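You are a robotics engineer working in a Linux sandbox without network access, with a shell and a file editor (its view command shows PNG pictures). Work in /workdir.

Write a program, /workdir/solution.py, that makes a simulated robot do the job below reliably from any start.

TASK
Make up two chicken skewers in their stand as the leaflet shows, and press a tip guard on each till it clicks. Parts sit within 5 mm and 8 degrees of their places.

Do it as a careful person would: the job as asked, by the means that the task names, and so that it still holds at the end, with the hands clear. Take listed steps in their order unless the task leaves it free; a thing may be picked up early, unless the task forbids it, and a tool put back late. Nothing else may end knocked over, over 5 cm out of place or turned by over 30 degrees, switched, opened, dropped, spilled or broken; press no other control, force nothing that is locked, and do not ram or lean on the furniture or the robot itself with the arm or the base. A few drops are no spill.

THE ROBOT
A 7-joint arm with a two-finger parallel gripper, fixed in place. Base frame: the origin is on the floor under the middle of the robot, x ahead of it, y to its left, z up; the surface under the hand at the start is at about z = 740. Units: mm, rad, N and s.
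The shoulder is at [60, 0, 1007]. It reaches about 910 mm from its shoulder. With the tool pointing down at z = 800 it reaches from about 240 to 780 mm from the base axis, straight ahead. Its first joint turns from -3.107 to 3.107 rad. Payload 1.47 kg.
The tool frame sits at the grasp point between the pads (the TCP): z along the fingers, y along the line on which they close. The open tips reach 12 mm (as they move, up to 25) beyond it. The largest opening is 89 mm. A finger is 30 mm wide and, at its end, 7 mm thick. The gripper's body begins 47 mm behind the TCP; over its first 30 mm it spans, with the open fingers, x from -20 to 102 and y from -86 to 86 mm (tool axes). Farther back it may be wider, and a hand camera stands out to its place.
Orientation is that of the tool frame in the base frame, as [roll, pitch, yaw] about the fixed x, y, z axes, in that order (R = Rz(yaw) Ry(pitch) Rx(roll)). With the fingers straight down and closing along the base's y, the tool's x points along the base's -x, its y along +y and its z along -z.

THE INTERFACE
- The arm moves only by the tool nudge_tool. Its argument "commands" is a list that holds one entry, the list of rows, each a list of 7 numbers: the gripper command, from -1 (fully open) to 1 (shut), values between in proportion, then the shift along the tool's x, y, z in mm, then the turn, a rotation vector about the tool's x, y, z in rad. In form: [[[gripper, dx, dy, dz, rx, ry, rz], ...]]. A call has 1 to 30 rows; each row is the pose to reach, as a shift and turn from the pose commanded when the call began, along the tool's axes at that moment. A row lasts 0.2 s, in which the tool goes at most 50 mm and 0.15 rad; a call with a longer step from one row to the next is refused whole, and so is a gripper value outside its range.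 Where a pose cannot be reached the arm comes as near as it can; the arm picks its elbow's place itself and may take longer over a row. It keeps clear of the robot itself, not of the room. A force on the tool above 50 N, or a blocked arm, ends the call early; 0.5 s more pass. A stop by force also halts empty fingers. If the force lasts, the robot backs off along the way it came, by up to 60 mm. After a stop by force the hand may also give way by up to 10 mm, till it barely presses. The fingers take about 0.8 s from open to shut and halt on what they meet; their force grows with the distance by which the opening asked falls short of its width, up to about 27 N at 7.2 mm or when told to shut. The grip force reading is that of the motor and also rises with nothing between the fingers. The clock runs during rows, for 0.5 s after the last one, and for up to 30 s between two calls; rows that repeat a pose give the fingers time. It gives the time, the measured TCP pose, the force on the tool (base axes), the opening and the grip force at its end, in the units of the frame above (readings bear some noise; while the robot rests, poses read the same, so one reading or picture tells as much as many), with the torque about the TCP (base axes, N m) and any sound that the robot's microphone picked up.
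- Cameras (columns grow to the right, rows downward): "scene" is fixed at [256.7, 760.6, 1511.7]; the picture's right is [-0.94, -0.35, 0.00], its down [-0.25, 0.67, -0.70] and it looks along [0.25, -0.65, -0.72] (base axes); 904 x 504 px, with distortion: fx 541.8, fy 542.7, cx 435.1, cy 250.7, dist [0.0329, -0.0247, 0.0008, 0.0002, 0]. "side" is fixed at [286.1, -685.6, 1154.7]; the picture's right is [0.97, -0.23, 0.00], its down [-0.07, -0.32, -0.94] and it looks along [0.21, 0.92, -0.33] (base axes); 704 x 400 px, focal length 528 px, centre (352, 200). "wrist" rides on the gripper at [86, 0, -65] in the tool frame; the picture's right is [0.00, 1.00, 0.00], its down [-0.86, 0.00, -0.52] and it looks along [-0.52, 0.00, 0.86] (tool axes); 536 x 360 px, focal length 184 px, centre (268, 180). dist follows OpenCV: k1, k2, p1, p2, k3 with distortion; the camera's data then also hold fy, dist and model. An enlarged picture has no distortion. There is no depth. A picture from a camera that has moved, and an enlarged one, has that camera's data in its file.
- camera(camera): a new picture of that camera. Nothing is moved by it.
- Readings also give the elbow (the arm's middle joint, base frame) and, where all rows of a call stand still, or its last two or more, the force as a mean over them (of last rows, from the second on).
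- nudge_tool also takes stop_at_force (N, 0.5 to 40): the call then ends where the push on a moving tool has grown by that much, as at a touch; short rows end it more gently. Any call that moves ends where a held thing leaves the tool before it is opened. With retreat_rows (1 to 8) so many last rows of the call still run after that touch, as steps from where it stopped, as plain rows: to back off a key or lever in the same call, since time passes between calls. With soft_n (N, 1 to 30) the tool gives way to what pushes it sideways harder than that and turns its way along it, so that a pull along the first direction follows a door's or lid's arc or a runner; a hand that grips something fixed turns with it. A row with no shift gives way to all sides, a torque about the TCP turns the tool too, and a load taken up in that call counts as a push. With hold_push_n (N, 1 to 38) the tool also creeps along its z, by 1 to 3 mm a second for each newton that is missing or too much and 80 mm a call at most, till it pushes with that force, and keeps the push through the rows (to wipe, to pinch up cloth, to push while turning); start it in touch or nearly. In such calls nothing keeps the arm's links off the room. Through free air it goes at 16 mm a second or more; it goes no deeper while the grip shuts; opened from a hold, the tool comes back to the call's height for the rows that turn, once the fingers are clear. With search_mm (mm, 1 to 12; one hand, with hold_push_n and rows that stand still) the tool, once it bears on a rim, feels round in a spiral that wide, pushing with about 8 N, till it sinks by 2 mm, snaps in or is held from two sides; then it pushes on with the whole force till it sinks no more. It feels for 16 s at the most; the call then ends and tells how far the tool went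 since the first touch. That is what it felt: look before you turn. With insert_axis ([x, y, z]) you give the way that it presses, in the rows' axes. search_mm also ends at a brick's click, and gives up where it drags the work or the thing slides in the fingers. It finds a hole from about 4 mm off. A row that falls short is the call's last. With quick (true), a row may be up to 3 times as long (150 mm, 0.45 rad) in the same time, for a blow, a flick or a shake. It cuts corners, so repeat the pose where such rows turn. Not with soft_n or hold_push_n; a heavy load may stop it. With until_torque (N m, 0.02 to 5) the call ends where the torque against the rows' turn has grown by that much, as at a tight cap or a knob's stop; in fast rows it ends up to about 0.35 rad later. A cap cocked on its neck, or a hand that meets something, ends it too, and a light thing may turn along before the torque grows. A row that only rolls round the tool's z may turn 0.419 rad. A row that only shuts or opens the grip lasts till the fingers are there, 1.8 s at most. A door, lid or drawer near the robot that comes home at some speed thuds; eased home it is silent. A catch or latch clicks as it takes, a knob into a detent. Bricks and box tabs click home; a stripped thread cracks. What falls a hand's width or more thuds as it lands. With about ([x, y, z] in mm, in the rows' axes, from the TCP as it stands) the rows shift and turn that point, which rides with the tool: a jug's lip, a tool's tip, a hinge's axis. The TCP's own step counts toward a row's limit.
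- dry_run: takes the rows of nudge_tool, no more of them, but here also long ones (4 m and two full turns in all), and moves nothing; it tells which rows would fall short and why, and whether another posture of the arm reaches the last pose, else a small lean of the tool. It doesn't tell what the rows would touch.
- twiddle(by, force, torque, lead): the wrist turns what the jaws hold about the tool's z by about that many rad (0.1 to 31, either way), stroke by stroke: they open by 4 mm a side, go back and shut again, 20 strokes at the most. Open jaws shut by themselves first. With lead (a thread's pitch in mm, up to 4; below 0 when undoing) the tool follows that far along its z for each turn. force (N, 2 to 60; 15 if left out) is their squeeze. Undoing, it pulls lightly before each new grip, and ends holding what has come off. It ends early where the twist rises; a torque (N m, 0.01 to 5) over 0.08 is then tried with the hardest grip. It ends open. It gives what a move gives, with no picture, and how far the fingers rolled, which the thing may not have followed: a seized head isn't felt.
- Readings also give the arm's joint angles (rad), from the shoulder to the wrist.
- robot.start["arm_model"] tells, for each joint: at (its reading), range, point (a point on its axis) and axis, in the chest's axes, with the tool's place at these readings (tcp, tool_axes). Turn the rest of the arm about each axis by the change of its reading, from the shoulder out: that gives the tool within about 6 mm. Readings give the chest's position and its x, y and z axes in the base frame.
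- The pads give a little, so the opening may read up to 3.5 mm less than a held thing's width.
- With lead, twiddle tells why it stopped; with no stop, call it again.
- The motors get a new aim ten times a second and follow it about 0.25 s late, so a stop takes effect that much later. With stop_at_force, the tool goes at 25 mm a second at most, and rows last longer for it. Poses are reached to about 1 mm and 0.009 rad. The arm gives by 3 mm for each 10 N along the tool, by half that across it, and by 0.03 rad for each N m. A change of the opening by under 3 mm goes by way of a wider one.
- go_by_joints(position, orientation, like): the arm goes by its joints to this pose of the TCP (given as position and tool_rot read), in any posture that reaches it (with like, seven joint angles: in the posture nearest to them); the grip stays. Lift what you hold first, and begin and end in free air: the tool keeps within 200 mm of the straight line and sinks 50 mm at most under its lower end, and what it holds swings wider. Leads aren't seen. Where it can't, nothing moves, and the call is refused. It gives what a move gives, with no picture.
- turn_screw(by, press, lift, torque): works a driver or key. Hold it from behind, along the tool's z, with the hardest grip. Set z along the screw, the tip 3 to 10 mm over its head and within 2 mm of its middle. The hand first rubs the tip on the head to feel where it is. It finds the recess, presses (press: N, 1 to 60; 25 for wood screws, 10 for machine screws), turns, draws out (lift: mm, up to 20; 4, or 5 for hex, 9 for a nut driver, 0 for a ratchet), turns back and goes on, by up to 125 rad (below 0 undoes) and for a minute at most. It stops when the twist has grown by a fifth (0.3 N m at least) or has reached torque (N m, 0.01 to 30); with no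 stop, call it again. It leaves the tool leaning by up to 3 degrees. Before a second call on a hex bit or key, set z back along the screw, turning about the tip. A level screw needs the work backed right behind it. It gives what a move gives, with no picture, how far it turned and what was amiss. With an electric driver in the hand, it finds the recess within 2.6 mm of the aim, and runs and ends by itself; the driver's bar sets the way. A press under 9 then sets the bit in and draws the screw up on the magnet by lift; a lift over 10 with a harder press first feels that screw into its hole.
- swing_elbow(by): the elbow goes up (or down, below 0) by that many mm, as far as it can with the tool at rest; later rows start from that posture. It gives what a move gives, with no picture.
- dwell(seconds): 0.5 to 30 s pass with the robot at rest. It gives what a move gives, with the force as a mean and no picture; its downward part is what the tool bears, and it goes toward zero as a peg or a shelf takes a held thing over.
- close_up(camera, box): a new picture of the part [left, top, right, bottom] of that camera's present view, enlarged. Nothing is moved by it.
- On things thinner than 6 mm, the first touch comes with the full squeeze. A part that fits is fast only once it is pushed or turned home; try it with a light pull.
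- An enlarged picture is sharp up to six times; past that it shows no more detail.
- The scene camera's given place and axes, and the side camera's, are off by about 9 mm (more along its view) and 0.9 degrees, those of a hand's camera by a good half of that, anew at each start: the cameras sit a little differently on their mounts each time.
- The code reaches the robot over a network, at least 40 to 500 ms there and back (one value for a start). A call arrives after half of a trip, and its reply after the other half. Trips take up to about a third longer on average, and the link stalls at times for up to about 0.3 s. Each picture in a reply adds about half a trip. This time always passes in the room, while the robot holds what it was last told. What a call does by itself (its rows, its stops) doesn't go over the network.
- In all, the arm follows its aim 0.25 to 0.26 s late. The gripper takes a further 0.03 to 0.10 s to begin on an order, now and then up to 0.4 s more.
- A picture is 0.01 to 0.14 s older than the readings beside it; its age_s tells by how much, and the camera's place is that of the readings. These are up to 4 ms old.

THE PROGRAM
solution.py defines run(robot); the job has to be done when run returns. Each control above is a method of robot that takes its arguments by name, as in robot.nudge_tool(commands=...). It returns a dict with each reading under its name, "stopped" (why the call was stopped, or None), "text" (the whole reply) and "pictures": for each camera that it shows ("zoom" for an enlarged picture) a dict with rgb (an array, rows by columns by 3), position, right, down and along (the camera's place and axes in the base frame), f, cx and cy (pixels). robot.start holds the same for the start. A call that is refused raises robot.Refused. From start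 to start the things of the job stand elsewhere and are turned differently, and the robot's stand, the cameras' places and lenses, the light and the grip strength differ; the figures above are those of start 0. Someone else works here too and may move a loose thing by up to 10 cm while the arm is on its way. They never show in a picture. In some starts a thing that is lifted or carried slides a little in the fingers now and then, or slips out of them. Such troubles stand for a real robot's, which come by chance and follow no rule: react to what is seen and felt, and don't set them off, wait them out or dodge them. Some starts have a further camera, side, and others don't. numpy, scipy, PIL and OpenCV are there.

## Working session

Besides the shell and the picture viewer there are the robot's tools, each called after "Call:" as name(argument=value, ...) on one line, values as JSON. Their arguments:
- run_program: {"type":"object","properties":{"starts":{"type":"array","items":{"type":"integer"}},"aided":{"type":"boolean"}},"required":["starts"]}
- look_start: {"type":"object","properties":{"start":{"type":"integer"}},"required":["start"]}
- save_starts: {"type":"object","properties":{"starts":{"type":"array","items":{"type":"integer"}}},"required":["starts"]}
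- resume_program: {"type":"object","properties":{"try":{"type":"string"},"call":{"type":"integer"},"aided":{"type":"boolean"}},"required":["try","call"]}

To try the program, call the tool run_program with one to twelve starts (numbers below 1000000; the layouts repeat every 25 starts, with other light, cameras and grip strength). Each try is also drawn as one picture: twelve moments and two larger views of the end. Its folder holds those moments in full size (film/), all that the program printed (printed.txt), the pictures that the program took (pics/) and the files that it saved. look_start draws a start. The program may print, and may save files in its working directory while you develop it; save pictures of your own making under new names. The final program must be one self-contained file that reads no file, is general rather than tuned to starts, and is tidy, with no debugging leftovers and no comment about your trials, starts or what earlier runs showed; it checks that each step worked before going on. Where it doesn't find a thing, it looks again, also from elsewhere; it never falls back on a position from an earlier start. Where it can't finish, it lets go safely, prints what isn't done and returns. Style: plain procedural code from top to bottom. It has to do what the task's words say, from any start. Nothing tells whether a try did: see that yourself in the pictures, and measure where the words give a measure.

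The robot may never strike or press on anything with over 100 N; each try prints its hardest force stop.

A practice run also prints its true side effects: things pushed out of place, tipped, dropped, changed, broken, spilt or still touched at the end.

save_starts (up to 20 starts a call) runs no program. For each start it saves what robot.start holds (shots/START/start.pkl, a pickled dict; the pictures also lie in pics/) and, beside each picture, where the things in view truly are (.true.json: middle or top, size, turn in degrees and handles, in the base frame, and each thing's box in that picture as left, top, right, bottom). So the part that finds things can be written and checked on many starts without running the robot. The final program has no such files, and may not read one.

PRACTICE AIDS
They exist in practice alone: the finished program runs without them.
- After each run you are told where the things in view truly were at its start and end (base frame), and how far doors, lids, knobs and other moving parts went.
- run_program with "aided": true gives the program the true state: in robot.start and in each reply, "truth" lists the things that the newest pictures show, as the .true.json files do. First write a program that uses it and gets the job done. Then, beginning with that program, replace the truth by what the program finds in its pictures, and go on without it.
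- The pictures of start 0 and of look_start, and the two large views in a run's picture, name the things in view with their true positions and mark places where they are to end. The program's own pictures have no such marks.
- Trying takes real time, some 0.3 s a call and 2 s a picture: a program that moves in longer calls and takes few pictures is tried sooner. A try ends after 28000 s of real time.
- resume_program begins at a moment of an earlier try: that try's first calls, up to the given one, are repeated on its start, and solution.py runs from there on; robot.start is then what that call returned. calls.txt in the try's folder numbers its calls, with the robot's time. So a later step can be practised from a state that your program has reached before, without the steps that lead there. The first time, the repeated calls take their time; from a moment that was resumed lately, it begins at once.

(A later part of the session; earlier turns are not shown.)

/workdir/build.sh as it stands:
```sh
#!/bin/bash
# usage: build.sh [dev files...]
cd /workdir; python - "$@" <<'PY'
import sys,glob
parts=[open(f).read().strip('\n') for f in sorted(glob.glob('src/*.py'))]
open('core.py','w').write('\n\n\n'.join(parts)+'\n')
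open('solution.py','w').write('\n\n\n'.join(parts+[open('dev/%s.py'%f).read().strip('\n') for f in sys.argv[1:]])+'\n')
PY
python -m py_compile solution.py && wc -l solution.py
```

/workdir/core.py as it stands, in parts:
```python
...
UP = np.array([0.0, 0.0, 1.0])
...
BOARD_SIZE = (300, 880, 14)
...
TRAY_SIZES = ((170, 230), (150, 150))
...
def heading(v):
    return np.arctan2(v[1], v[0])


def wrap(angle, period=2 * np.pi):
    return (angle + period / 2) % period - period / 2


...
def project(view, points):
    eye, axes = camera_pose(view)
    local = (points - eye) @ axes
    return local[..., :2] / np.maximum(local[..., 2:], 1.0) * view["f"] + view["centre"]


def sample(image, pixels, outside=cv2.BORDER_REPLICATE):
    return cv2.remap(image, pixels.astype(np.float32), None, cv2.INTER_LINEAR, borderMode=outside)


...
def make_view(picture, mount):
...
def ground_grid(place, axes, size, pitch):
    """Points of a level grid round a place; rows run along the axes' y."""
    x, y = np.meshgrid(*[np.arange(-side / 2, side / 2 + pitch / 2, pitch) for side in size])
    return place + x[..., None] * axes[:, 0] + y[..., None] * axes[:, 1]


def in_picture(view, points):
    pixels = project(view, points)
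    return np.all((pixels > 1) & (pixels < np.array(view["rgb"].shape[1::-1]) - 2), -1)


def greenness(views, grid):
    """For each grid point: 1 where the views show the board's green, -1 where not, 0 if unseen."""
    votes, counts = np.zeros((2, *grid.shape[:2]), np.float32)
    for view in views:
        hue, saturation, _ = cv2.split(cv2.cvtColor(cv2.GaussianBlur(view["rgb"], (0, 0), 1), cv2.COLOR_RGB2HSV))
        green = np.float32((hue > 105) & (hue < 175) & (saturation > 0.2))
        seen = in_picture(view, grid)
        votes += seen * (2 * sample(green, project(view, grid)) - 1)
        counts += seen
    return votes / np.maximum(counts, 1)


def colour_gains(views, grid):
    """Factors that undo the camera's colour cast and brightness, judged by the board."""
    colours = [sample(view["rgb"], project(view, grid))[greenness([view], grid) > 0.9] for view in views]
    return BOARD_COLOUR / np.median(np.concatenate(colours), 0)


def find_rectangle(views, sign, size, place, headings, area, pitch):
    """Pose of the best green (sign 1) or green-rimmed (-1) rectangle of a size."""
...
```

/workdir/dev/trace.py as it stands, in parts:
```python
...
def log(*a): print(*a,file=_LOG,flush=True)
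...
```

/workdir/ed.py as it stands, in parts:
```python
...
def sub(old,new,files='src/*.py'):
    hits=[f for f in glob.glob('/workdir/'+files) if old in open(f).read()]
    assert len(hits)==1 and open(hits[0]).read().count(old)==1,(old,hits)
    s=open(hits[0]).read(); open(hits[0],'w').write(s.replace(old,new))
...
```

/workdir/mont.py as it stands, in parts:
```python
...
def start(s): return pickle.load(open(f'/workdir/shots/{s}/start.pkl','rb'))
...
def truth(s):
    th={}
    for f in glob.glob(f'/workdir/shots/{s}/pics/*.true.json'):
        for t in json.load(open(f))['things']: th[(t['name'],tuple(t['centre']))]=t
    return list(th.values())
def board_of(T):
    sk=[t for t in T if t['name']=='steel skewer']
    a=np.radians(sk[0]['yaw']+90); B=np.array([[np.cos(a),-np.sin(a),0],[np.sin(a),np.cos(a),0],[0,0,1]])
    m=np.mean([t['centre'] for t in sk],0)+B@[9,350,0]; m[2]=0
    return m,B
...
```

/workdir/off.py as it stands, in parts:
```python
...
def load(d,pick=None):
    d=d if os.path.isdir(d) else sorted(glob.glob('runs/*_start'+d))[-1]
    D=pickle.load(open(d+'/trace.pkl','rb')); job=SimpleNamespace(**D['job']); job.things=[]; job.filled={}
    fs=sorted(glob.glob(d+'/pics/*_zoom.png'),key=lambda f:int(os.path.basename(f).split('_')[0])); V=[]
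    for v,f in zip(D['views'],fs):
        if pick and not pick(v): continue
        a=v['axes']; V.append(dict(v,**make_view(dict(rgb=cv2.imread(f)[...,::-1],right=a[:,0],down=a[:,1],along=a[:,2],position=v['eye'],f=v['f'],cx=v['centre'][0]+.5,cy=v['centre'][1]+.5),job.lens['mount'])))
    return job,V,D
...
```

```bash
cd /workdir && cat dev/full.py dev/trace.py; cat t6.py; cat t32.py; cat mont.py; cat t38.py; ls shots | tr '\n' ' '
```

```text
_KIND={'chicken cube':'chicken','green pepper ring':'pepper','cherry tomato':'tomato','tip guard':'guard','steel skewer':'skewer'}
def _near(p,kind=None):
    T=[t for t in _D.get('truth') or [] if _KIND.get(t['name']) and kind in (None,_KIND[t['name']])]
    if not T: return ''
    t=min(T,key=lambda t:np.linalg.norm(np.array(t['centre'])-p)); return 'TRUTH %s d%s yaw%d tilt%d'%(_KIND[t['name']],(np.array(t['centre'])-p).round(1),t['yaw'],t['tilt'])
def _wrap(name,after):
    f=globals()[name]
    def _g(*a,**k):
        r=f(*a,**k); after(r,*a,**k); return r
    globals()[name]=_g
def _plan(r,job,thing,goal,*a):
    if not r: log('plan NONE',thing.kind,thing.place); return
    log('plan',thing.kind,thing.place,'cost%.1f'%r.cost,'hold',(thing.pose[0]-r.take.place)@r.take.axes,'tilt%.0f'%-np.degrees(np.arctan2(r.leave.axes[2,0],-r.leave.axes[2,2])),'az %.0f->%.0f'%(heading(r.take.axes[:,0])/DEGREE,heading(r.leave.axes[:,0])/DEGREE),'open',r.opening,'goal',goal.place)
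def _snapped(r,job,target,*a):
    st=_D['views'][-1]['stack']
    if 'look' not in st and 'measure_stand' not in st: log('   view',r['n'],st[:1],_near(target))
    T=[t for t in _D.get('truth') or [] if t['name'] in _KIND]
    for t in T:
        key=(t['name'],*np.round(np.array(t['centre'])/1).tolist())
        seen=_D.setdefault('seen',[(x['name'],*x['centre']) for x in _D['truth0']])
        if np.linalg.norm(np.array(t['centre'])-job.place)>40 and not any(k[0]==key[0] and np.linalg.norm(np.subtract(k[1:],key[1:]))<2.5 for k in seen):
            seen.append(key); log('NEWPLACE',key,t['yaw'],t['tilt'])
_wrap('plan_move',_plan); _wrap('snap',_snapped)
_wrap('find_pose',lambda r,job,views,kind,near: log('pose',kind,[v['n'] for v in views],r[0],'tilt%.0f'%np.degrees(np.arccos(np.clip(r[1][2,2],-1,1))),'q%.2f'%r[2],_near(r[0],kind)))
_wrap('survey',lambda r,job,*a: log('survey',' '.join('%s%.2f'%(t.kind[:2],t.score) for t in sorted(job.things,key=lambda t:(t.kind,-t.score)))))
_wrap('see_held',lambda r,job,kind,held,*a: log('HELD_FAILED',kind) if r is None else log('held',kind,r[0],'moved',r[0]-held[0],'turned',np.degrees(turn_between(held[1],r[1]))))
_wrap('is_seated',lambda r,job,kind,goal: log('SEATED' if r else 'NOT_SEATED',kind,_near(goal.place,kind),'stand',job.stand[0],[t['centre'] for t in _D.get('truth') or [] if t['name']=='skewer stand']))
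_wrap('slide_home',lambda r,*a: r or log('SLIDE_FAILED'))
_wrap('set_down',lambda r,*a: log('SET_DOWN'))
_wrap('pick_up',lambda r,*a: r or log('PICK_FAILED'))
_wrap('fit',lambda r,views,shape,p,*a: _stack()[0] in('see_held','pick_up','follow_stand','measure_stand') and log('   fit',_stack()[0],'q%.2f'%r[2],r[0]-p))
_wrap('best_fits',lambda r,views,kind,st,*a: _stack()[0] in('see_held','is_seated') and log('   best',_stack()[0],kind,'q%.2f'%r[0][2],r[0][0]-st[len(st)//2][0]))
_wrap('begin',lambda r,robot: _D.update(job=r))
_run=run
def run(robot):
    t=_time.process_time()
    try: _run(_Spy(robot))
    except Exception:
        import traceback; s=traceback.format_exc(); log(s); print(s[-300:])
    finally: _dump(_D.pop('job')); log('cpu',_time.process_time()-t)
import pickle as _pk, sys as _sys, time as _time
np.set_printoptions(precision=2,suppress=True,linewidth=200)
_D=dict(views=[],calls=[],n=0); _LOG=open('trace.txt','w')
def log(*a): print(*a,file=_LOG,flush=True)
def _stack():
    f=_sys._getframe(2); out=[]
    while f and f.f_code.co_name!='run':
        if not f.f_code.co_name.startswith(('<','_')): out.append(f.f_code.co_name)
        f=f.f_back
    return out
def _dump(job):
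    _pk.dump(dict(_D,job={k:v for k,v in vars(job).items() if k in ('arm','chest','shoulder','board','stand','trays','gains','lens')}),open('trace.pkl','wb'))
_snap=snap
def snap(job,target,span,*a):
    v=_snap(job,target,span,*a); v['n']=len(_D['views'])
    _D['views'].append(dict({k:x for k,x in v.items() if k in('eye','axes','f','centre','n')},target=target,span=span,p=job.place,R=job.axes,gap=job.reading['finger_gap'],stack=_stack(),truth=_D.get('truth'),call=_D['n']))
    return v
_SKIP=('stopped','text','clock','position','tool_rot','wrist_force','torque','finger_gap','grasp_force','elbow',"joints allow a turn about the tool's z of",'chest position','chest axes','truth','pictures','arm_model','joint angles')
class _Spy:
    def __init__(s,r): s.r=r; s.start=r.start; s.Refused=r.Refused; _D['truth0']=r.start.get('truth')
    def __getattr__(s,n):
        def _f(**k):
            try: r=getattr(s.r,n)(**k)
            except s.Refused as e:
                log('   REFUSED',n,'/'.join(_stack()[::-1]),{a:np.round(b,2) for a,b in k.items() if a not in('commands','camera')},str(e)[:150]); raise
            _D['n']+=1
            if r.get('truth') is not None: _D['truth']=r['truth']
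            if 'position' in r:
                st=_stack()
                if 'look' not in st or r['stopped']:
                    log('  #%d'%_D['n'],'t%.0f'%r['clock'],'/'.join(st[:3][::-1]),r['position'],'F',r['wrist_force'],'gap',r['finger_gap'],(r['stopped'] or '')[:90],{a:b for a,b in r.items() if a not in _SKIP and not a.startswith('stopped')} or '')
            return r
        return _f
from off import *
for s in (103,104,105,106,108,109,110,113,114,118,121):
    job,V,D=load(str(s)); m,B=board_of(truth(s%25)); m[2]=754
    p,R=find_rectangle(V[:3],1,BOARD_SIZE[:2],m,heading(B[:,0])+np.linspace(-.1,.1,11),(600,1300),6)
    print(s,(p-m)@B,[((find_rectangle(V[:3],-1,sz,p,heading(R[:,0])+np.linspace(-.3,.3,21),BOARD_SIZE[:2],3)[0]-m)@B)[:2].round() for sz in ((70,180),*TRAY_SIZES)])
job,V,D=load('116'); m,B=board_of(truth(16)); print([((p-m)@B,round(heading(R[:,0]),3)) for p,R in (job.board,job.stand,*job.trays)])
save('v/a.png',mont([cv2.resize(u8(v),None,fx=.75,fy=.75,interpolation=cv2.INTER_AREA) for v in V[10:]]+[cv2.resize(draw(V[i],[(slab(*TRAY_SIZES[j],[1,12],14),0,120)],*job.trays[j]),None,fx=.75,fy=.75) for i,j in ((0,0),(0,1),(1,1))],4))
"""spotting on survey views against truth; argument: brightness to scale to (0: as is)"""
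from off import *
from collections import Counter
want=float(sys.argv[1]); S={}; ims=[]; miss=Counter(); false=Counter()
for d in sorted(glob.glob('runs/02[01]*')):
    job,V,D=load(d,lambda v:'scan' in v['stack'] and v['call']<56); job.ground=fixed_relief(job)
    k=max(want*job.gains[1],1) if want>1 else (want*job.gains[1] if want else 1); job.gains=job.gains/k
    for v in V:
        v['rgb']=np.clip(v['rgb']*np.float32(k),0,1); F=spot(job,v,v['target']); used=set()
        for t in D['truth0']:
            kind=KIND.get(t['name'])
            if not kind: continue
            c=np.array(t['centre'])
            if kind=='skewer': c=c-68*job.board[1][:,0]
            ray=c-v['eye']; c=v['eye']+ray*(job.board[0][2]+8-v['eye'][2])/ray[2]
            hit=[f for f in F if f.kind==kind and distance(f.place,c)<(28 if kind=='skewer' else 14)]; used|={id(f) for f in hit}
            if not all(well_seen(job,v,v['target'],c+[x,y,0]) for x in(-15,15) for y in(-15,15)): continue
            S.setdefault(kind,[]).append(max([f.score for f in hit],default=0))
            if S[kind][-1]<.65: ims.append(lab(cv2.resize(crop(v,c,u8(v),80),None,fx=2.4,fy=2.4,interpolation=cv2.INTER_CUBIC),d[-3:]+' %.2f'%S[kind][-1]))
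            if not hit: miss[d[-3:]+kind[:2]]+=1
        for f in F:
            if id(f) not in used and f.score>=SURE_SCORE: false[f.kind[:2]+(d[-3:] if f.kind!='guard' else '')]+=1
print(want,{k[:2]:(len(s),np.percentile(s,[3,10,50,100]).round(2).tolist()) for k,s in S.items()}); print(' miss',dict(miss)); print(' false',dict(false))
save('v/a.png',mont(ims,8))
import pickle,cv2,numpy as np,sys
def mont(ims,cols):
    h=max(i.shape[0] for i in ims);w=max(i.shape[1] for i in ims)
    rows=(len(ims)+cols-1)//cols
    o=np.zeros((rows*h,cols*w,3),np.uint8)
    for k,i in enumerate(ims):
        o[k//cols*h:k//cols*h+i.shape[0],k%cols*w:k%cols*w+i.shape[1]]=i
    return o
def save(n,im): cv2.imwrite(n,np.ascontiguousarray(im[...,::-1]))
def start(s): return pickle.load(open(f'/workdir/shots/{s}/start.pkl','rb'))
import glob,os
def last(k=1): return sorted(glob.glob('/workdir/runs/*'))[-k]
def P(n,d=None):
    d=d or last()
    f=glob.glob(d+'/**/'+n+'.pkl',recursive=True)[0]
    return pickle.load(open(f,'rb'))
def lab(im,t):
    im=np.ascontiguousarray(im).copy(); cv2.putText(im,str(t),(4,16),0,.55,(255,255,0),1,cv2.LINE_AA); return im
import json
def truth(s):
    th={}
    for f in glob.glob(f'/workdir/shots/{s}/pics/*.true.json'):
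        for t in json.load(open(f))['things']: th[(t['name'],tuple(t['centre']))]=t
    return list(th.values())
def board_of(T):
    sk=[t for t in T if t['name']=='steel skewer']
    a=np.radians(sk[0]['yaw']+90); B=np.array([[np.cos(a),-np.sin(a),0],[np.sin(a),np.cos(a),0],[0,0,1]])
    m=np.mean([t['centre'] for t in sk],0)+B@[9,350,0]; m[2]=0
    return m,B
def load_run(d):
    log=json.load(open(d+'/log.json')); fs=sorted(glob.glob(d+'/pics/*_zoom.png'),key=lambda f:int(os.path.basename(f).split('_')[0])); out=[]
    for l,f in zip(log,fs):
        c=json.load(open(f[:-3]+'json')); c={k:(np.array(v) if isinstance(v,list) else v) for k,v in c.items()}
        c['rgb']=cv2.imread(f)[...,::-1].copy(); c.update(l); out.append(c)
    return out,json.load(open(d+'/truth.json'))
from off import *
job,V,D=load('runs/025_start10',lambda v:v['n']<3)
ims=[u8(v) for v in V]
for v in V:
    sm=cv2.GaussianBlur(v['rgb'],(0,0),1); h,s,_=cv2.split(cv2.cvtColor(sm,cv2.COLOR_RGB2HSV)); r,g,b=cv2.split(np.log(sm+.02))
    old=(h>105)&(h<175)&(s>.2); new=(2*g-r-b>.22)&(g>r+.03)&(g>b)
    ims.append(u8(np.dstack([old,new,old]).astype(float)))
save('v/a.png',cv2.resize(mont(ims,3),None,fx=.7,fy=.7,interpolation=cv2.INTER_AREA))
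0 1 10 109 11 115 12 128 13 14 15 16 17 18 19 2 20 21 22 23 24 25 26 27 28 29 3 30 31 32 33 34 35 36 37 38 39 4 40 41 42 43 44 45 46 47 48 49 5 50 51 52 53 54 55 56 57 58 59 6 60 61 62 63 64 65 66 67 68 69 7 70 71 72 73 74 75 76 77 78 79 8 80 81 82 83 84 85 86 87 88 89 9 90 91 92 93 94 95 96 
```

```bash
cd /workdir && cat ed.py off.py && python - <<'E'
from ed import *
sub('''        hue, saturation, _ = cv2.split(cv2.cvtColor(cv2.GaussianBlur(view["rgb"], (0, 0), 1), cv2.COLOR_RGB2HSV))
        green = np.float32((hue > 105) & (hue < 175) & (saturation > 0.2))
        seen = in_picture(view, grid)
        votes += seen * (2 * sample(green, project(view, grid)) - 1)
''','''        red, green, blue = cv2.split(np.log(cv2.GaussianBlur(view["rgb"], (0, 0), 1) + 0.02))
        board = np.float32((2 * green - red - blue > 0.22) & (green > red + 0.03) & (green > blue))
        seen = in_picture(view, grid)
        votes += seen * (2 * sample(board, project(view, grid)) - 1)
''')
E
./build.sh trace full
cat > t39.py <<'E'
from off import *
import mont as M
bad=[]; E=[]
for s in sorted(int(x) for x in os.listdir('shots'))[int(sys.argv[1])::2]:
    st=M.start(s); m,B=board_of(truth(s))
    arm={k:np.array(v,float) for k,v in st['arm_model'].items()}; sh=np.array(st['chest position'])+arm['point'][0]
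    centre=sh*[1,1,0]+754*UP
    views=[make_view(p,[np.zeros(3),np.eye(3)]) for p in st['pictures'].values()]
    p,R=find_rectangle(views,1,BOARD_SIZE[:2],centre,np.arange(0,np.pi,.06),(2200,2200),10)
    e=np.append(((p-m)@B)[:2],wrap(heading(R[:,0])-heading(B[:,0]),np.pi)); E.append(e)
    if abs(e[0])>45 or abs(e[1])>60 or abs(e[2])>.07: print(s,e.round(2))
print(np.abs(E).max(0),np.std(E,0))
E
(python t39.py 0 & python t39.py 1; wait)
```

```text
import re,glob
def sub(old,new,files='src/*.py'):
    hits=[f for f in glob.glob('/workdir/'+files) if old in open(f).read()]
    assert len(hits)==1 and open(hits[0]).read().count(old)==1,(old,hits)
    s=open(hits[0]).read(); open(hits[0],'w').write(s.replace(old,new))
def fn(name,new,files='src/*.py'):
    for f in glob.glob('/workdir/'+files):
        s=open(f).read(); m=re.search(r'^def %s\(.*?(?=^\S|\Z)'%name,s,re.S|re.M)
        if m: open(f,'w').write(s[:m.start()]+(new.strip('\n')+'\n\n\n' if new.strip() else '')+s[m.end():]); return
    raise KeyError(name)
from core import *
import core
from mont import mont,save,lab,truth,board_of
import pickle,glob,os,time,sys
np.set_printoptions(precision=2,suppress=True,linewidth=200)
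def load(d,pick=None):
    d=d if os.path.isdir(d) else sorted(glob.glob('runs/*_start'+d))[-1]
    D=pickle.load(open(d+'/trace.pkl','rb')); job=SimpleNamespace(**D['job']); job.things=[]; job.filled={}
    fs=sorted(glob.glob(d+'/pics/*_zoom.png'),key=lambda f:int(os.path.basename(f).split('_')[0])); V=[]
    for v,f in zip(D['views'],fs):
        if pick and not pick(v): continue
        a=v['axes']; V.append(dict(v,**make_view(dict(rgb=cv2.imread(f)[...,::-1],right=a[:,0],down=a[:,1],along=a[:,2],position=v['eye'],f=v['f'],cx=v['centre'][0]+.5,cy=v['centre'][1]+.5),job.lens['mount'])))
    return job,V,D
def u8(v,g=1): return (np.clip(v['rgb'] if isinstance(v,dict) else v,0,1)**g*255).astype(np.uint8)
def draw(v,shape,p,R,k=1,im=None,g=1,col=(255,0,255)):
    im=cv2.resize(u8(v,g),None,fx=k,fy=k,interpolation=cv2.INTER_CUBIC) if im is None else im
    for u in outline(v,shape,p,R)[1]: cv2.circle(im,tuple(int(round(x)) for x in (u+.5)*k-.5),1,col,-1)
    return im
def crop(v,p,im,size):
    k=im.shape[1]/v['rgb'].shape[1]; return cv2.getRectSubPix(im,(size,size),tuple(map(float,np.round(np.clip(project(v,p)*k,0,np.array(im.shape[1::-1])-1)))))
from mont import load_run
KIND={'chicken cube':'chicken','green pepper ring':'pepper','cherry tomato':'tomato','tip guard':'guard','steel skewer':'skewer'}
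def load9(s):
    V,T=load_run(f'runs/009_start{s}'); mount=[np.zeros(3),np.eye(3)]
    V=[dict(make_view(v,mount),tag=v['tag']) for v in V]; m,B=board_of(T); C=[v for v in V if v['tag']=='cal']
    p,R,q=fit(C,STAND,m+B@[20,0,754],B,[14,12,10,8,6,4,3,2,1,1,1],np.eye(6)[[0,1,2,5]],mount)
    job=SimpleNamespace(stand=(p,R),board=(p-R@[20,0,0],R),trays=[(p+R@[-20,250,0],R),(p+R@[10,-200,0],R)],things=[],filled={},shoulder=np.array([60,0,1007.]))
    job.ground=fixed_relief(job)
    return job,V,T
1230 solution.py
[20.   44.9   0.02] [ 6.53 15.08  0.01]
[20.   50.    0.05] [ 6.68 12.37  0.01]
```

```bash
cd /workdir && cat > t40.py <<'E'
from off import *
for d in sorted(glob.glob('runs/02[015]*'))[int(sys.argv[1])::2]:
    s=int(d.split('start')[1])
    try: job,V,D=load(d,lambda v:v['n']<3)
    except Exception as e: print(d,e); continue
    m,B=board_of(D['truth0']); m[2]=754
    mount=list(job.lens['mount']); job.lens['mount'][:]=np.zeros(3),np.eye(3)
    p,R=find_rectangle(V[:3],1,BOARD_SIZE[:2],m,heading(B[:,0])+np.linspace(-.1,.1,11),(600,1300),6)
    out=[((find_rectangle(V[:3],-1,sz,p,heading(R[:,0])+np.linspace(-.3,.3,21),BOARD_SIZE[:2],3)[0]-m)@B)[:2].round() for sz in ((70,180),*TRAY_SIZES)]
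    g=colour_gains(V,ground_grid(p,R,BOARD_SIZE[:2],10))
    print(d[5:],((p-m)@B)[:2].round(),*out,g,g/getattr(job,'gains',1))
E
(python t40.py 0 & python t40.py 1; wait)
```

```text
020_start101 [ 6. -2.] [21. -4.] [ -0. 248.] [  30. -202.] [1.08 1.14 1.27] [1. 1. 1.]
020_start103 [-6. -8.] [15. -4.] [ -3. 245.] [  24. -201.] [1.15 1.18 1.2 ] [1. 1. 1.]
020_start106 [ 0. -2.] [21.  2.] [  3. 254.] [  33. -201.] [1.18 1.11 1.14] [1. 1. 1.]
020_start108 [-12.  -2.] [12.  2.] [ -6. 251.] [  24. -193.] [1.11 1.11 1.14] [1. 1. 1.]
020_start110 [ 0. -2.] [21. -1.] [  3. 251.] [  33. -199.] [1.2  1.23 1.3 ] [1.   1.01 1.  ]
021_start111 [ 6. -8.] [27. -1.] [  3. 251.] [  36. -205.] [1.13 1.11 1.14] [1. 1. 1.]
021_start113 [ 0. -2.] [21. -4.] [  3. 248.] [  30. -202.] [1.22 1.21 1.26] [1.   1.   1.01]
021_start116 [ 0. -2.] [21.  2.] [ -3. 254.] [  33. -199.] [1.   0.98 0.99] [1. 1. 1.]
021_start118 [-0. -2.] [24. -2.] [  6. 251.] [  33. -202.] [0.94 1.02 1.11] [1. 1. 1.]
021_start120 [-6. -2.] [18.  6.] [ -6. 254.] [  27. -195.] [1.15 1.17 1.24] [1.   1.01 1.01]
021_start122 [-6. -2.] [18.  1.] [ -3. 254.] [  27. -196.] [1.12 1.16 1.2 ] [1. 1. 1.]
025_start10 [-0.  4.] [24.  5.] [  1. 260.] [  37. -195.] [0.9  1.05 1.17] [0.9  1.05 1.17]
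025_start118 [ 6. -2.] [24. -2.] [  6. 251.] [  33. -202.] [0.94 1.02 1.11] [1. 1. 1.]
025_start121 [6. 4.] [27.  8.] [  6. 260.] [  36. -202.] [1.09 1.15 1.18] [1. 1. 1.]
025_start39 [-12.  -8.] [15. -4.] [ -6. 245.] [  24. -208.] [1.02 1.05 1.09] [1. 1. 1.]
020_start102 [-6. -8.] [15. -7.] [ -4. 242.] [  23. -202.] [1.16 1.2  1.24] [1.01 1.01 1.01]
020_start105 [ 0. -2.] [27. -1.] [  6. 254.] [  36. -202.] [1.15 1.15 1.15] [1. 1. 1.]
020_start107 [0. 4.] [24.  2.] [  3. 254.] [  36. -198.] [1.02 0.99 1.03] [1. 1. 1.]
020_start109 [ 0. -8.] [18. -7.] [  0. 245.] [  27. -205.] [0.89 0.89 0.91] [1. 1. 1.]
020_start114 [-0. -8.] [21. -7.] [  3. 245.] [  30. -209.] [1.02 1.08 1.18] [1.   1.01 1.01]
021_start112 [ 0. -2.] [18.  2.] [ -0. 254.] [  30. -196.] [1.27 1.21 1.24] [1. 1. 1.]
021_start115 [-6. -8.] [12. -1.] [ -6. 248.] [  24. -196.] [1.3  1.32 1.36] [1.   1.01 1.  ]
021_start117 [ 0. -2.] [21. -1.] [  3. 251.] [  33. -201.] [1.14 1.14 1.2 ] [1. 1. 1.]
021_start119 [-6. -8.] [18. -1.] [  0. 248.] [  27. -200.] [1.07 1.06 1.05] [1.   1.01 1.01]
021_start121 [6. 4.] [24.  8.] [  3. 260.] [  36. -200.] [1.11 1.16 1.2 ] [1.   1.   1.01]
021_start128 [ 0. -2.] [21. -2.] [  3. 251.] [  33. -202.] [0.72 0.78 0.81] [1.   1.01 1.01]
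025_start115 [-6. -8.] [12. -1.] [ -6. 248.] [  24. -196.] [1.26 1.29 1.33] [1.   1.01 1.01]
025_start120 [-6. -2.] [18.  6.] [ -6. 254.] [  27. -193.] [1.16 1.17 1.25] [1. 1. 1.]
025_start128 [ 0. -2.] [21. -4.] [  3. 251.] [  33. -202.] [0.72 0.78 0.8 ] [1.   1.   1.01]
025_start86 [ 0. -2.] [21. -1.] [ -0. 251.] [  33. -199.] [1.27 1.29 1.34] [1. 1. 1.]
```

Call:
run_program(starts=[10], aided=true)

```text
start 10: the program ran to its end; ended at 1037 s after 567 calls; force stops 0; side effects: none; picture: runs/026_start10/film.png
truly, at the start (base frame, mm): steel skewer middle [441.0, -230.0, 771.0], turned -90.0 degrees; chicken cube middle [569.0, 57.0, 766.0], turned 67.0 degrees; green pepper ring middle [407.0, -375.0, 752.0], turned -7.0 degrees; chicken cube middle [368.0, 31.0, 766.0], turned 164.0 degrees; cherry tomato middle [471.0, -94.0, 770.0], turned -166.0 degrees; chicken cube middle [312.0, 65.0, 766.0], turned -47.0 degrees; steel skewer middle [441.0, -290.0, 771.0], turned -90.0 degrees; chicken cube middle [391.0, 135.0, 766.0], turned -115.0 degrees; green pepper ring middle [362.0, -152.0, 763.0], turned 132.0 degrees; chicken cube middle [486.0, 406.0, 770.0], turned -97.0 degrees; cherry tomato middle [305.0, -79.0, 766.0], turned -12.0 degrees; chicken cube middle [315.0, 177.0, 766.0], turned 175.0 degrees; tip guard middle [287.0, -1.0, 749.0], turned 163.0 degrees; tip guard middle [366.0, -33.0, 763.0], turned -93.0 degrees; skewer stand middle [470.0, 90.0, 771.0], turned -90.0 degrees; long green board middle [450.0, 90.0, 756.0], turned -90.0 degrees
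truly, at the end (base frame, mm): steel skewer middle [470.0, 135.0, 857.0], turned -136.0 degrees; chicken cube middle [469.0, 135.0, 831.0], turned -87.0 degrees; green pepper ring middle [469.0, 44.0, 852.0], turned 127.0 degrees; chicken cube middle [470.0, 136.0, 873.0], turned -40.0 degrees; cherry tomato middle [471.0, 135.0, 897.0], turned 180.0 degrees; chicken cube middle [469.0, 45.0, 873.0], turned -5.0 degrees; steel skewer middle [470.0, 45.0, 857.0], turned -11.0 degrees; chicken cube middle [469.0, 46.0, 831.0], turned -57.0 degrees; green pepper ring middle [469.0, 136.0, 852.0], turned -109.0 degrees; chicken cube middle [469.0, 46.0, 922.0], turned 45.0 degrees; cherry tomato middle [469.0, 45.0, 897.0], turned -129.0 degrees; chicken cube middle [470.0, 136.0, 922.0], turned 10.0 degrees; tip guard middle [470.0, 45.0, 951.0], turned -110.0 degrees; tip guard middle [470.0, 135.0, 951.0], turned -154.0 degrees; steel vegetable tray middle [480.0, -110.0, 760.0], turned -90.0 degrees; skewer stand middle [470.0, 90.0, 771.0], turned -90.0 degrees
Both skewers are made up and both tip guards have clicked.
```

Call:
run_program(starts=[128,39,86,120,121,118,115,37], aided=true)

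```text
start 128: the program ran to its end; ended at 1012 s after 559 calls; force stops 0; side effects: none; picture: runs/027_start128/film.png
truly, at the start (base frame, mm): steel skewer middle [510.0, 255.0, 771.0], turned -45.0 degrees; chicken cube middle [258.0, 412.0, 766.0], turned 98.0 degrees; green pepper ring middle [335.0, 239.0, 763.0], turned -16.0 degrees; chicken cube middle [365.0, 543.0, 766.0], turned 87.0 degrees; cherry tomato middle [285.0, 368.0, 766.0], turned -133.0 degrees; chicken cube middle [53.0, 476.0, 755.0], turned -142.0 degrees; steel skewer middle [552.0, 213.0, 771.0], turned -45.0 degrees; chicken cube middle [214.0, 479.0, 766.0], turned -177.0 degrees; green pepper ring middle [552.0, 416.0, 763.0], turned 71.0 degrees; chicken cube middle [163.0, 619.0, 770.0], turned 84.0 degrees; cherry tomato middle [274.0, 311.0, 766.0], turned 72.0 degrees; chicken cube middle [322.0, 593.0, 766.0], turned 116.0 degrees; tip guard middle [146.0, 405.0, 749.0], turned 21.0 degrees; tip guard middle [593.0, 349.0, 763.0], turned -144.0 degrees; skewer stand middle [304.0, 502.0, 771.0], turned -45.0 degrees; long green board middle [290.0, 488.0, 756.0], turned -45.0 degrees
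truly, at the end (base frame, mm): steel skewer middle [272.0, 534.0, 857.0], turned -97.0 degrees; chicken cube middle [272.0, 533.0, 922.0], turned 55.0 degrees; green pepper ring middle [336.0, 470.0, 852.0], turned -31.0 degrees; chicken cube middle [337.0, 470.0, 922.0], turned 90.0 degrees; cherry tomato middle [273.0, 533.0, 897.0], turned 109.0 degrees; chicken cube middle [336.0, 471.0, 873.0], turned -50.0 degrees; steel skewer middle [336.0, 471.0, 857.0], turned 49.0 degrees; chicken cube middle [273.0, 534.0, 831.0], turned 45.0 degrees; green pepper ring middle [272.0, 533.0, 852.0], turned -17.0 degrees; chicken cube middle [336.0, 471.0, 831.0], turned -99.0 degrees; cherry tomato middle [335.0, 470.0, 897.0], turned 42.0 degrees; chicken cube middle [273.0, 534.0, 873.0], turned 5.0 degrees; tip guard middle [336.0, 471.0, 951.0], turned 127.0 degrees; tip guard middle [273.0, 534.0, 951.0], turned 81.0 degrees; steel vegetable tray middle [453.0, 368.0, 760.0], turned -45.0 degrees; skewer stand middle [304.0, 502.0, 771.0], turned -45.0 degrees
Both skewers are made up and both tip guards have clicked.

start 39: the program ran to its end; ended at 1094 s after 666 calls; force stops 0; side effects: skewer tomato13 on the floor; picture: runs/027_start39/film.png
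truly, at the start (base frame, mm): steel skewer middle [474.0, 291.0, 771.0], turned -45.0 degrees; chicken cube middle [166.0, 600.0, 766.0], turned -142.0 degrees; green pepper ring middle [291.0, 339.0, 763.0], turned -165.0 degrees; chicken cube middle [288.0, 428.0, 766.0], turned 39.0 degrees; cherry tomato middle [277.0, 656.0, 766.0], turned -172.0 degrees; chicken cube middle [-11.0, 610.0, 766.0], turned -143.0 degrees; steel skewer middle [517.0, 248.0, 771.0], turned -45.0 degrees; chicken cube middle [72.0, 557.0, 766.0], turned -49.0 degrees; green pepper ring middle [289.0, 258.0, 749.0], turned -66.0 degrees; chicken cube middle [151.0, 528.0, 766.0], turned 86.0 degrees; cherry tomato middle [562.0, 212.0, 766.0], turned 11.0 degrees; chicken cube middle [311.0, 611.0, 766.0], turned 48.0 degrees; tip guard middle [512.0, 127.0, 749.0], turned -86.0 degrees; tip guard middle [368.0, 565.0, 763.0], turned -25.0 degrees; skewer stand middle [269.0, 537.0, 771.0], turned -45.0 degrees; long green board middle [255.0, 523.0, 756.0], turned -45.0 degrees
truly, at the end (base frame, mm): steel skewer middle [237.0, 570.0, 857.0], turned -125.0 degrees; chicken cube middle [236.0, 569.0, 873.0], turned -85.0 degrees; green pepper ring middle [299.0, 506.0, 852.0], turned -90.0 degrees; chicken cube middle [300.0, 505.0, 831.0], turned 169.0 degrees; cherry tomato middle [237.0, 570.0, 897.0], turned 106.0 degrees; chicken cube middle [-11.0, 610.0, 766.0], turned -143.0 degrees; steel skewer middle [300.0, 506.0, 857.0], turned -72.0 degrees; chicken cube middle [72.0, 557.0, 766.0], turned -49.0 degrees; green pepper ring middle [237.0, 569.0, 852.0], turned -142.0 degrees; chicken cube middle [300.0, 506.0, 873.0], turned 40.0 degrees; cherry tomato middle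 [527.0, -228.0, 14.0], turned 65.0 degrees; chicken cube middle [236.0, 569.0, 831.0], turned -46.0 degrees; tip guard middle [512.0, 127.0, 749.0], turned -86.0 degrees; tip guard middle [368.0, 565.0, 763.0], turned -25.0 degrees; steel meat tray middle [78.0, 700.0, 760.0], turned -45.0 degrees
Stopped: no tomato was found that the hand can take.
Not done: tomato (right), chicken (left), chicken (right), guard (left), guard (right)

start 86: the program ran to its end; ended at 1056 s after 668 calls; force stops 0; side effects: none; picture: runs/027_start86/film.png
truly, at the start (base frame, mm): steel skewer middle [545.0, 220.0, 771.0], turned -45.0 degrees; chicken cube middle [200.0, 375.0, 766.0], turned 136.0 degrees; green pepper ring middle [445.0, 240.0, 763.0], turned 95.0 degrees; chicken cube middle [54.0, 536.0, 766.0], turned -123.0 degrees; cherry tomato middle [423.0, 188.0, 766.0], turned 118.0 degrees; chicken cube middle [255.0, 453.0, 766.0], turned -55.0 degrees; steel skewer middle [588.0, 177.0, 771.0], turned -45.0 degrees; chicken cube middle [433.0, 482.0, 766.0], turned 124.0 degrees; green pepper ring middle [407.0, 287.0, 763.0], turned -33.0 degrees; chicken cube middle [204.0, 486.0, 766.0], turned 133.0 degrees; cherry tomato middle [544.0, 320.0, 770.0], turned 132.0 degrees; chicken cube middle [353.0, 566.0, 766.0], turned -54.0 degrees; tip guard middle [308.0, 296.0, 763.0], turned -147.0 degrees; tip guard middle [621.0, 363.0, 763.0], turned -121.0 degrees; steel meat tray middle [148.0, 629.0, 760.0], turned -45.0 degrees; skewer stand middle [339.0, 467.0, 771.0], turned -45.0 degrees
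truly, at the end (base frame, mm): steel skewer middle [308.0, 499.0, 857.0], turned 0.0 degrees; chicken cube middle [371.0, 435.0, 873.0], turned 40.0 degrees; green pepper ring middle [372.0, 436.0, 852.0], turned 20.0 degrees; chicken cube middle [307.0, 500.0, 922.0], turned 55.0 degrees; cherry tomato middle [371.0, 435.0, 897.0], turned -151.0 degrees; chicken cube middle [371.0, 436.0, 831.0], turned -11.0 degrees; steel skewer middle [371.0, 435.0, 857.0], turned -71.0 degrees; chicken cube middle [309.0, 500.0, 831.0], turned -45.0 degrees; green pepper ring middle [307.0, 500.0, 852.0], turned -107.0 degrees; chicken cube middle [308.0, 498.0, 873.0], turned 6.0 degrees; cherry tomato middle [307.0, 498.0, 897.0], turned -30.0 degrees; chicken cube middle [372.0, 436.0, 922.0], turned 90.0 degrees; tip guard middle [371.0, 435.0, 951.0], turned 6.0 degrees; tip guard middle [308.0, 499.0, 951.0], turned -6.0 degrees; steel vegetable tray middle [488.0, 332.0, 760.0], turned -45.0 degrees; skewer stand middle [339.0, 467.0, 771.0], turned -45.0 degrees
Both skewers are made up and both tip guards have clicked.

start 120: the program ran to its end; ended at 857 s after 529 calls; force stops 0; side effects: none; picture: runs/027_start120/film.png
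truly, at the start (base frame, mm): steel skewer middle [441.0, -130.0, 771.0], turned -90.0 degrees; chicken cube middle [542.0, 250.0, 766.0], turned 66.0 degrees; green pepper ring middle [381.0, -58.0, 763.0], turned 83.0 degrees; chicken cube middle [328.0, 541.0, 766.0], turned -130.0 degrees; cherry tomato middle [571.0, 18.0, 766.0], turned 166.0 degrees; chicken cube middle [396.0, 351.0, 770.0], turned 5.0 degrees; steel skewer middle [441.0, -190.0, 771.0], turned -90.0 degrees; chicken cube middle [320.0, 294.0, 766.0], turned -170.0 degrees; green pepper ring middle [340.0, 69.0, 763.0], turned -140.0 degrees; chicken cube middle [486.0, 506.0, 770.0], turned -97.0 degrees; cherry tomato middle [504.0, 48.0, 770.0], turned 19.0 degrees; chicken cube middle [317.0, 409.0, 766.0], turned 87.0 degrees; tip guard middle [278.0, 119.0, 749.0], turned -70.0 degrees; tip guard middle [301.0, 161.0, 763.0], turned 29.0 degrees; steel meat tray middle [450.0, 440.0, 760.0], turned -90.0 degrees
truly, at the end (base frame, mm): steel skewer middle [470.0, 235.0, 857.0], turned 31.0 degrees; chicken cube middle [468.0, 236.0, 831.0], turned -90.0 degrees; green pepper ring middle [470.0, 146.0, 852.0], turned 9.0 degrees; chicken cube middle [469.0, 237.0, 922.0], turned 10.0 degrees; cherry tomato middle [470.0, 145.0, 897.0], turned 107.0 degrees; chicken cube middle [469.0, 145.0, 831.0], turned -55.0 degrees; steel skewer middle [470.0, 146.0, 857.0], turned -129.0 degrees; chicken cube middle [470.0, 236.0, 873.0], turned -40.0 degrees; green pepper ring middle [470.0, 235.0, 852.0], turned 99.0 degrees; chicken cube middle [469.0, 146.0, 922.0], turned 45.0 degrees; cherry tomato middle [469.0, 236.0, 897.0], turned -132.0 degrees; chicken cube middle [469.0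, 145.0, 873.0], turned -5.0 degrees; tip guard middle [470.0, 146.0, 951.0], turned 50.0 degrees; tip guard middle [470.0, 235.0, 951.0], turned -136.0 degrees; chicken skewers leaflet middle [718.0, 136.0, 873.0], turned -91.0 degrees; steel vegetable tray middle [480.0, -10.0, 760.0], turned -90.0 degrees
Both skewers are made up and both tip guards have clicked.

start 121: the program ran to its end; ended at 792 s after 531 calls; force stops 0; side effects: none; picture: runs/027_start121/film.png
truly, at the start (base frame, mm): steel skewer middle [441.0, -80.0, 771.0], turned -90.0 degrees; chicken cube middle [546.0, 260.0, 766.0], turned 131.0 degrees; green pepper ring middle [361.0, -10.0, 763.0], turned -10.0 degrees; chicken cube middle [372.0, 348.0, 766.0], turned -103.0 degrees; cherry tomato middle [326.0, 198.0, 766.0], turned -106.0 degrees; chicken cube middle [320.0, 395.0, 766.0], turned -39.0 degrees; steel skewer middle [441.0, -140.0, 771.0], turned -90.0 degrees; chicken cube middle [339.0, 250.0, 766.0], turned 178.0 degrees; green pepper ring middle [572.0, 94.0, 763.0], turned 85.0 degrees; chicken cube middle [561.0, 311.0, 766.0], turned -73.0 degrees; cherry tomato middle [380.0, 107.0, 766.0], turned 0.0 degrees; chicken cube middle [326.0, 473.0, 766.0], turned -156.0 degrees; tip guard middle [545.0, 199.0, 763.0], turned 110.0 degrees; tip guard middle [281.0, 234.0, 749.0], turned -110.0 degrees; steel vegetable tray middle [480.0, 40.0, 760.0], turned -90.0 degrees; skewer stand middle [470.0, 240.0, 771.0], turned -90.0 degrees
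truly, at the end (base frame, mm): steel skewer middle [470.0, 285.0, 857.0], turned -118.0 degrees; chicken cube middle [469.0, 286.0, 831.0], turned -90.0 degrees; green pepper ring middle [470.0, 196.0, 852.0], turned -72.0 degrees; chicken cube middle [470.0, 285.0, 922.0], turned 10.0 degrees; cherry tomato middle [470.0, 196.0, 897.0], turned -75.0 degrees; chicken cube middle [470.0, 196.0, 873.0], turned -4.0 degrees; steel skewer middle [470.0, 195.0, 857.0], turned -10.0 degrees; chicken cube middle [470.0, 285.0, 873.0], turned -42.0 degrees; green pepper ring middle [469.0, 286.0, 852.0], turned -157.0 degrees; chicken cube middle [470.0, 196.0, 831.0], turned -55.0 degrees; cherry tomato middle [470.0, 286.0, 897.0], turned -61.0 degrees; chicken cube middle [470.0, 196.0, 922.0], turned 45.0 degrees; tip guard middle [470.0, 285.0, 951.0], turned 65.0 degrees; tip guard middle [470.0, 195.0, 951.0], turned -170.0 degrees; skewer stand middle [470.0, 240.0, 771.0], turned -90.0 degrees; long green board middle [450.0, 240.0, 756.0], turned -90.0 degrees
Both skewers are made up and both tip guards have clicked.

start 118: the program ran to its end; ended at 920 s after 554 calls; force stops 0; side effects: none; picture: runs/027_start118/film.png
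truly, at the start (base frame, mm): steel skewer middle [397.0, -439.0, 771.0], turned -135.0 degrees; chicken cube middle [732.0, -65.0, 770.0], turned -160.0 degrees; green pepper ring middle [389.0, -359.0, 763.0], turned 156.0 degrees; chicken cube middle [492.0, -167.0, 766.0], turned -171.0 degrees; cherry tomato middle [278.0, -482.0, 766.0], turned -43.0 degrees; chicken cube middle [757.0, -263.0, 766.0], turned 147.0 degrees; steel skewer middle [354.0, -482.0, 771.0], turned -135.0 degrees; chicken cube middle [671.0, 6.0, 766.0], turned -122.0 degrees; green pepper ring middle [387.0, -228.0, 754.0], turned 41.0 degrees; chicken cube middle [878.0, -21.0, 770.0], turned -142.0 degrees; cherry tomato middle [552.0, -206.0, 766.0], turned 134.0 degrees; chicken cube middle [646.0, -88.0, 766.0], turned 1.0 degrees; tip guard middle [617.0, -443.0, 763.0], turned 105.0 degrees; tip guard middle [339.0, -308.0, 763.0], turned -171.0 degrees; skewer stand middle [643.0, -233.0, 771.0], turned -135.0 degrees; long green board middle [629.0, -219.0, 756.0], turned -135.0 degrees
truly, at the end (base frame, mm): steel skewer middle [675.0, -202.0, 857.0], turned 179.0 degrees; chicken cube middle [612.0, -266.0, 831.0], turned -100.0 degrees; green pepper ring middle [612.0, -266.0, 852.0], turned -131.0 degrees; chicken cube middle [676.0, -203.0, 873.0], turned -85.0 degrees; cherry tomato middle [612.0, -264.0, 897.0], turned 93.0 degrees; chicken cube middle [612.0, -265.0, 922.0], turned 0.0 degrees; steel skewer middle [612.0, -265.0, 857.0], turned -37.0 degrees; chicken cube middle [612.0, -264.0, 873.0], turned -50.0 degrees; green pepper ring middle [676.0, -201.0, 852.0], turned -144.0 degrees; chicken cube middle [675.0, -201.0, 922.0], turned -125.0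 degrees; cherry tomato middle [677.0, -201.0, 897.0], turned -111.0 degrees; chicken cube middle [676.0, -201.0, 831.0], turned -44.0 degrees; tip guard middle [675.0, -202.0, 951.0], turned -166.0 degrees; tip guard middle [612.0, -265.0, 951.0], turned -6.0 degrees; skewer stand middle [643.0, -233.0, 771.0], turned -135.0 degrees; long green board middle [629.0, -219.0, 756.0], turned -135.0 degrees
Both skewers are made up and both tip guards have clicked.

start 115: the program ran to its end; ended at 1110 s after 560 calls; force stops 0; side effects: none; picture: runs/027_start115/film.png
truly, at the start (base frame, mm): steel skewer middle [510.0, 255.0, 771.0], turned -45.0 degrees; chicken cube middle [328.0, 604.0, 766.0], turned 40.0 degrees; green pepper ring middle [336.0, 209.0, 749.0], turned 18.0 degrees; chicken cube middle [180.0, 507.0, 766.0], turned -175.0 degrees; cherry tomato middle [372.0, 546.0, 766.0], turned 126.0 degrees; chicken cube middle [63.0, 524.0, 766.0], turned 120.0 degrees; steel skewer middle [552.0, 213.0, 771.0], turned -45.0 degrees; chicken cube middle [23.0, 577.0, 766.0], turned 1.0 degrees; green pepper ring middle [293.0, 313.0, 763.0], turned -46.0 degrees; chicken cube middle [92.0, 737.0, 770.0], turned -52.0 degrees; cherry tomato middle [232.0, 445.0, 766.0], turned -41.0 degrees; chicken cube middle [122.0, 583.0, 770.0], turned 57.0 degrees; tip guard middle [175.0, 371.0, 749.0], turned 124.0 degrees; tip guard middle [371.0, 227.0, 763.0], turned -128.0 degrees; steel vegetable tray middle [453.0, 368.0, 760.0], turned -45.0 degrees; skewer stand middle [304.0, 502.0, 771.0], turned -45.0 degrees
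truly, at the end (base frame, mm): steel skewer middle [273.0, 534.0, 857.0], turned -81.0 degrees; chicken cube middle [336.0, 472.0, 922.0], turned 90.0 degrees; green pepper ring middle [335.0, 471.0, 852.0], turned 128.0 degrees; chicken cube middle [271.0, 534.0, 831.0], turned -46.0 degrees; cherry tomato middle [273.0, 535.0, 897.0], turned 66.0 degrees; chicken cube middle [272.0, 534.0, 873.0], turned 5.0 degrees; steel skewer middle [336.0, 470.0, 857.0], turned 49.0 degrees; chicken cube middle [272.0, 535.0, 922.0], turned 55.0 degrees; green pepper ring middle [272.0, 535.0, 852.0], turned -149.0 degrees; chicken cube middle [335.0, 471.0, 873.0], turned 40.0 degrees; cherry tomato middle [336.0, 471.0, 897.0], turned -144.0 degrees; chicken cube middle [337.0, 470.0, 831.0], turned 170.0 degrees; tip guard middle [336.0, 470.0, 951.0], turned 49.0 degrees; tip guard middle [273.0, 534.0, 951.0], turned 96.0 degrees; steel vegetable tray middle [453.0, 368.0, 760.0], turned -45.0 degrees; skewer stand middle [304.0, 502.0, 771.0], turned -45.0 degrees
Both skewers are made up and both tip guards have clicked.

start 37: the program ran to its end; ended at 838 s after 537 calls; force stops 0; side effects: none; picture: runs/027_start37/film.png
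truly, at the start (base frame, mm): steel skewer middle [510.0, 255.0, 771.0], turned -45.0 degrees; chicken cube middle [280.0, 345.0, 766.0], turned 118.0 degrees; green pepper ring middle [173.0, 457.0, 763.0], turned 54.0 degrees; chicken cube middle [281.0, 421.0, 766.0], turned 65.0 degrees; cherry tomato middle [465.0, 375.0, 770.0], turned -118.0 degrees; chicken cube middle [313.0, 656.0, 766.0], turned 42.0 degrees; steel skewer middle [552.0, 213.0, 771.0], turned -45.0 degrees; chicken cube middle [159.0, 592.0, 770.0], turned -28.0 degrees; green pepper ring middle [589.0, 168.0, 763.0], turned -32.0 degrees; chicken cube middle [356.0, 619.0, 766.0], turned -22.0 degrees; cherry tomato middle [221.0, 436.0, 766.0], turned -124.0 degrees; chicken cube middle [25.0, 574.0, 766.0], turned 155.0 degrees; tip guard middle [499.0, 106.0, 763.0], turned 138.0 degrees; tip guard middle [391.0, 530.0, 763.0], turned 12.0 degrees; steel vegetable tray middle [453.0, 368.0, 760.0], turned -45.0 degrees; skewer stand middle [304.0, 502.0, 771.0], turned -45.0 degrees
truly, at the end (base frame, mm): steel skewer middle [272.0, 534.0, 857.0], turned -90.0 degrees; chicken cube middle [336.0, 472.0, 873.0], turned 40.0 degrees; green pepper ring middle [272.0, 535.0, 852.0], turned -7.0 degrees; chicken cube middle [272.0, 535.0, 873.0], turned 5.0 degrees; cherry tomato middle [336.0, 471.0, 897.0], turned -163.0 degrees; chicken cube middle [272.0, 535.0, 831.0], turned -45.0 degrees; steel skewer middle [336.0, 471.0, 857.0], turned 54.0 degrees; chicken cube middle [272.0, 535.0, 922.0], turned 55.0 degrees; green pepper ring middle [336.0, 471.0, 852.0], turned -12.0 degrees; chicken cube middle [336.0, 471.0, 831.0], turned -11.0 degrees; cherry tomato middle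 [273.0, 534.0, 897.0], turned -20.0 degrees; chicken cube middle [335.0, 471.0, 922.0], turned 90.0 degrees; tip guard middle [336.0, 471.0, 951.0], turned -146.0 degrees; tip guard middle [272.0, 534.0, 951.0], turned -18.0 degrees; steel vegetable tray middle [453.0, 368.0, 760.0], turned -45.0 degrees; skewer stand middle [304.0, 502.0, 771.0], turned -45.0 degrees
Both skewers are made up and both tip guards have clicked.
```

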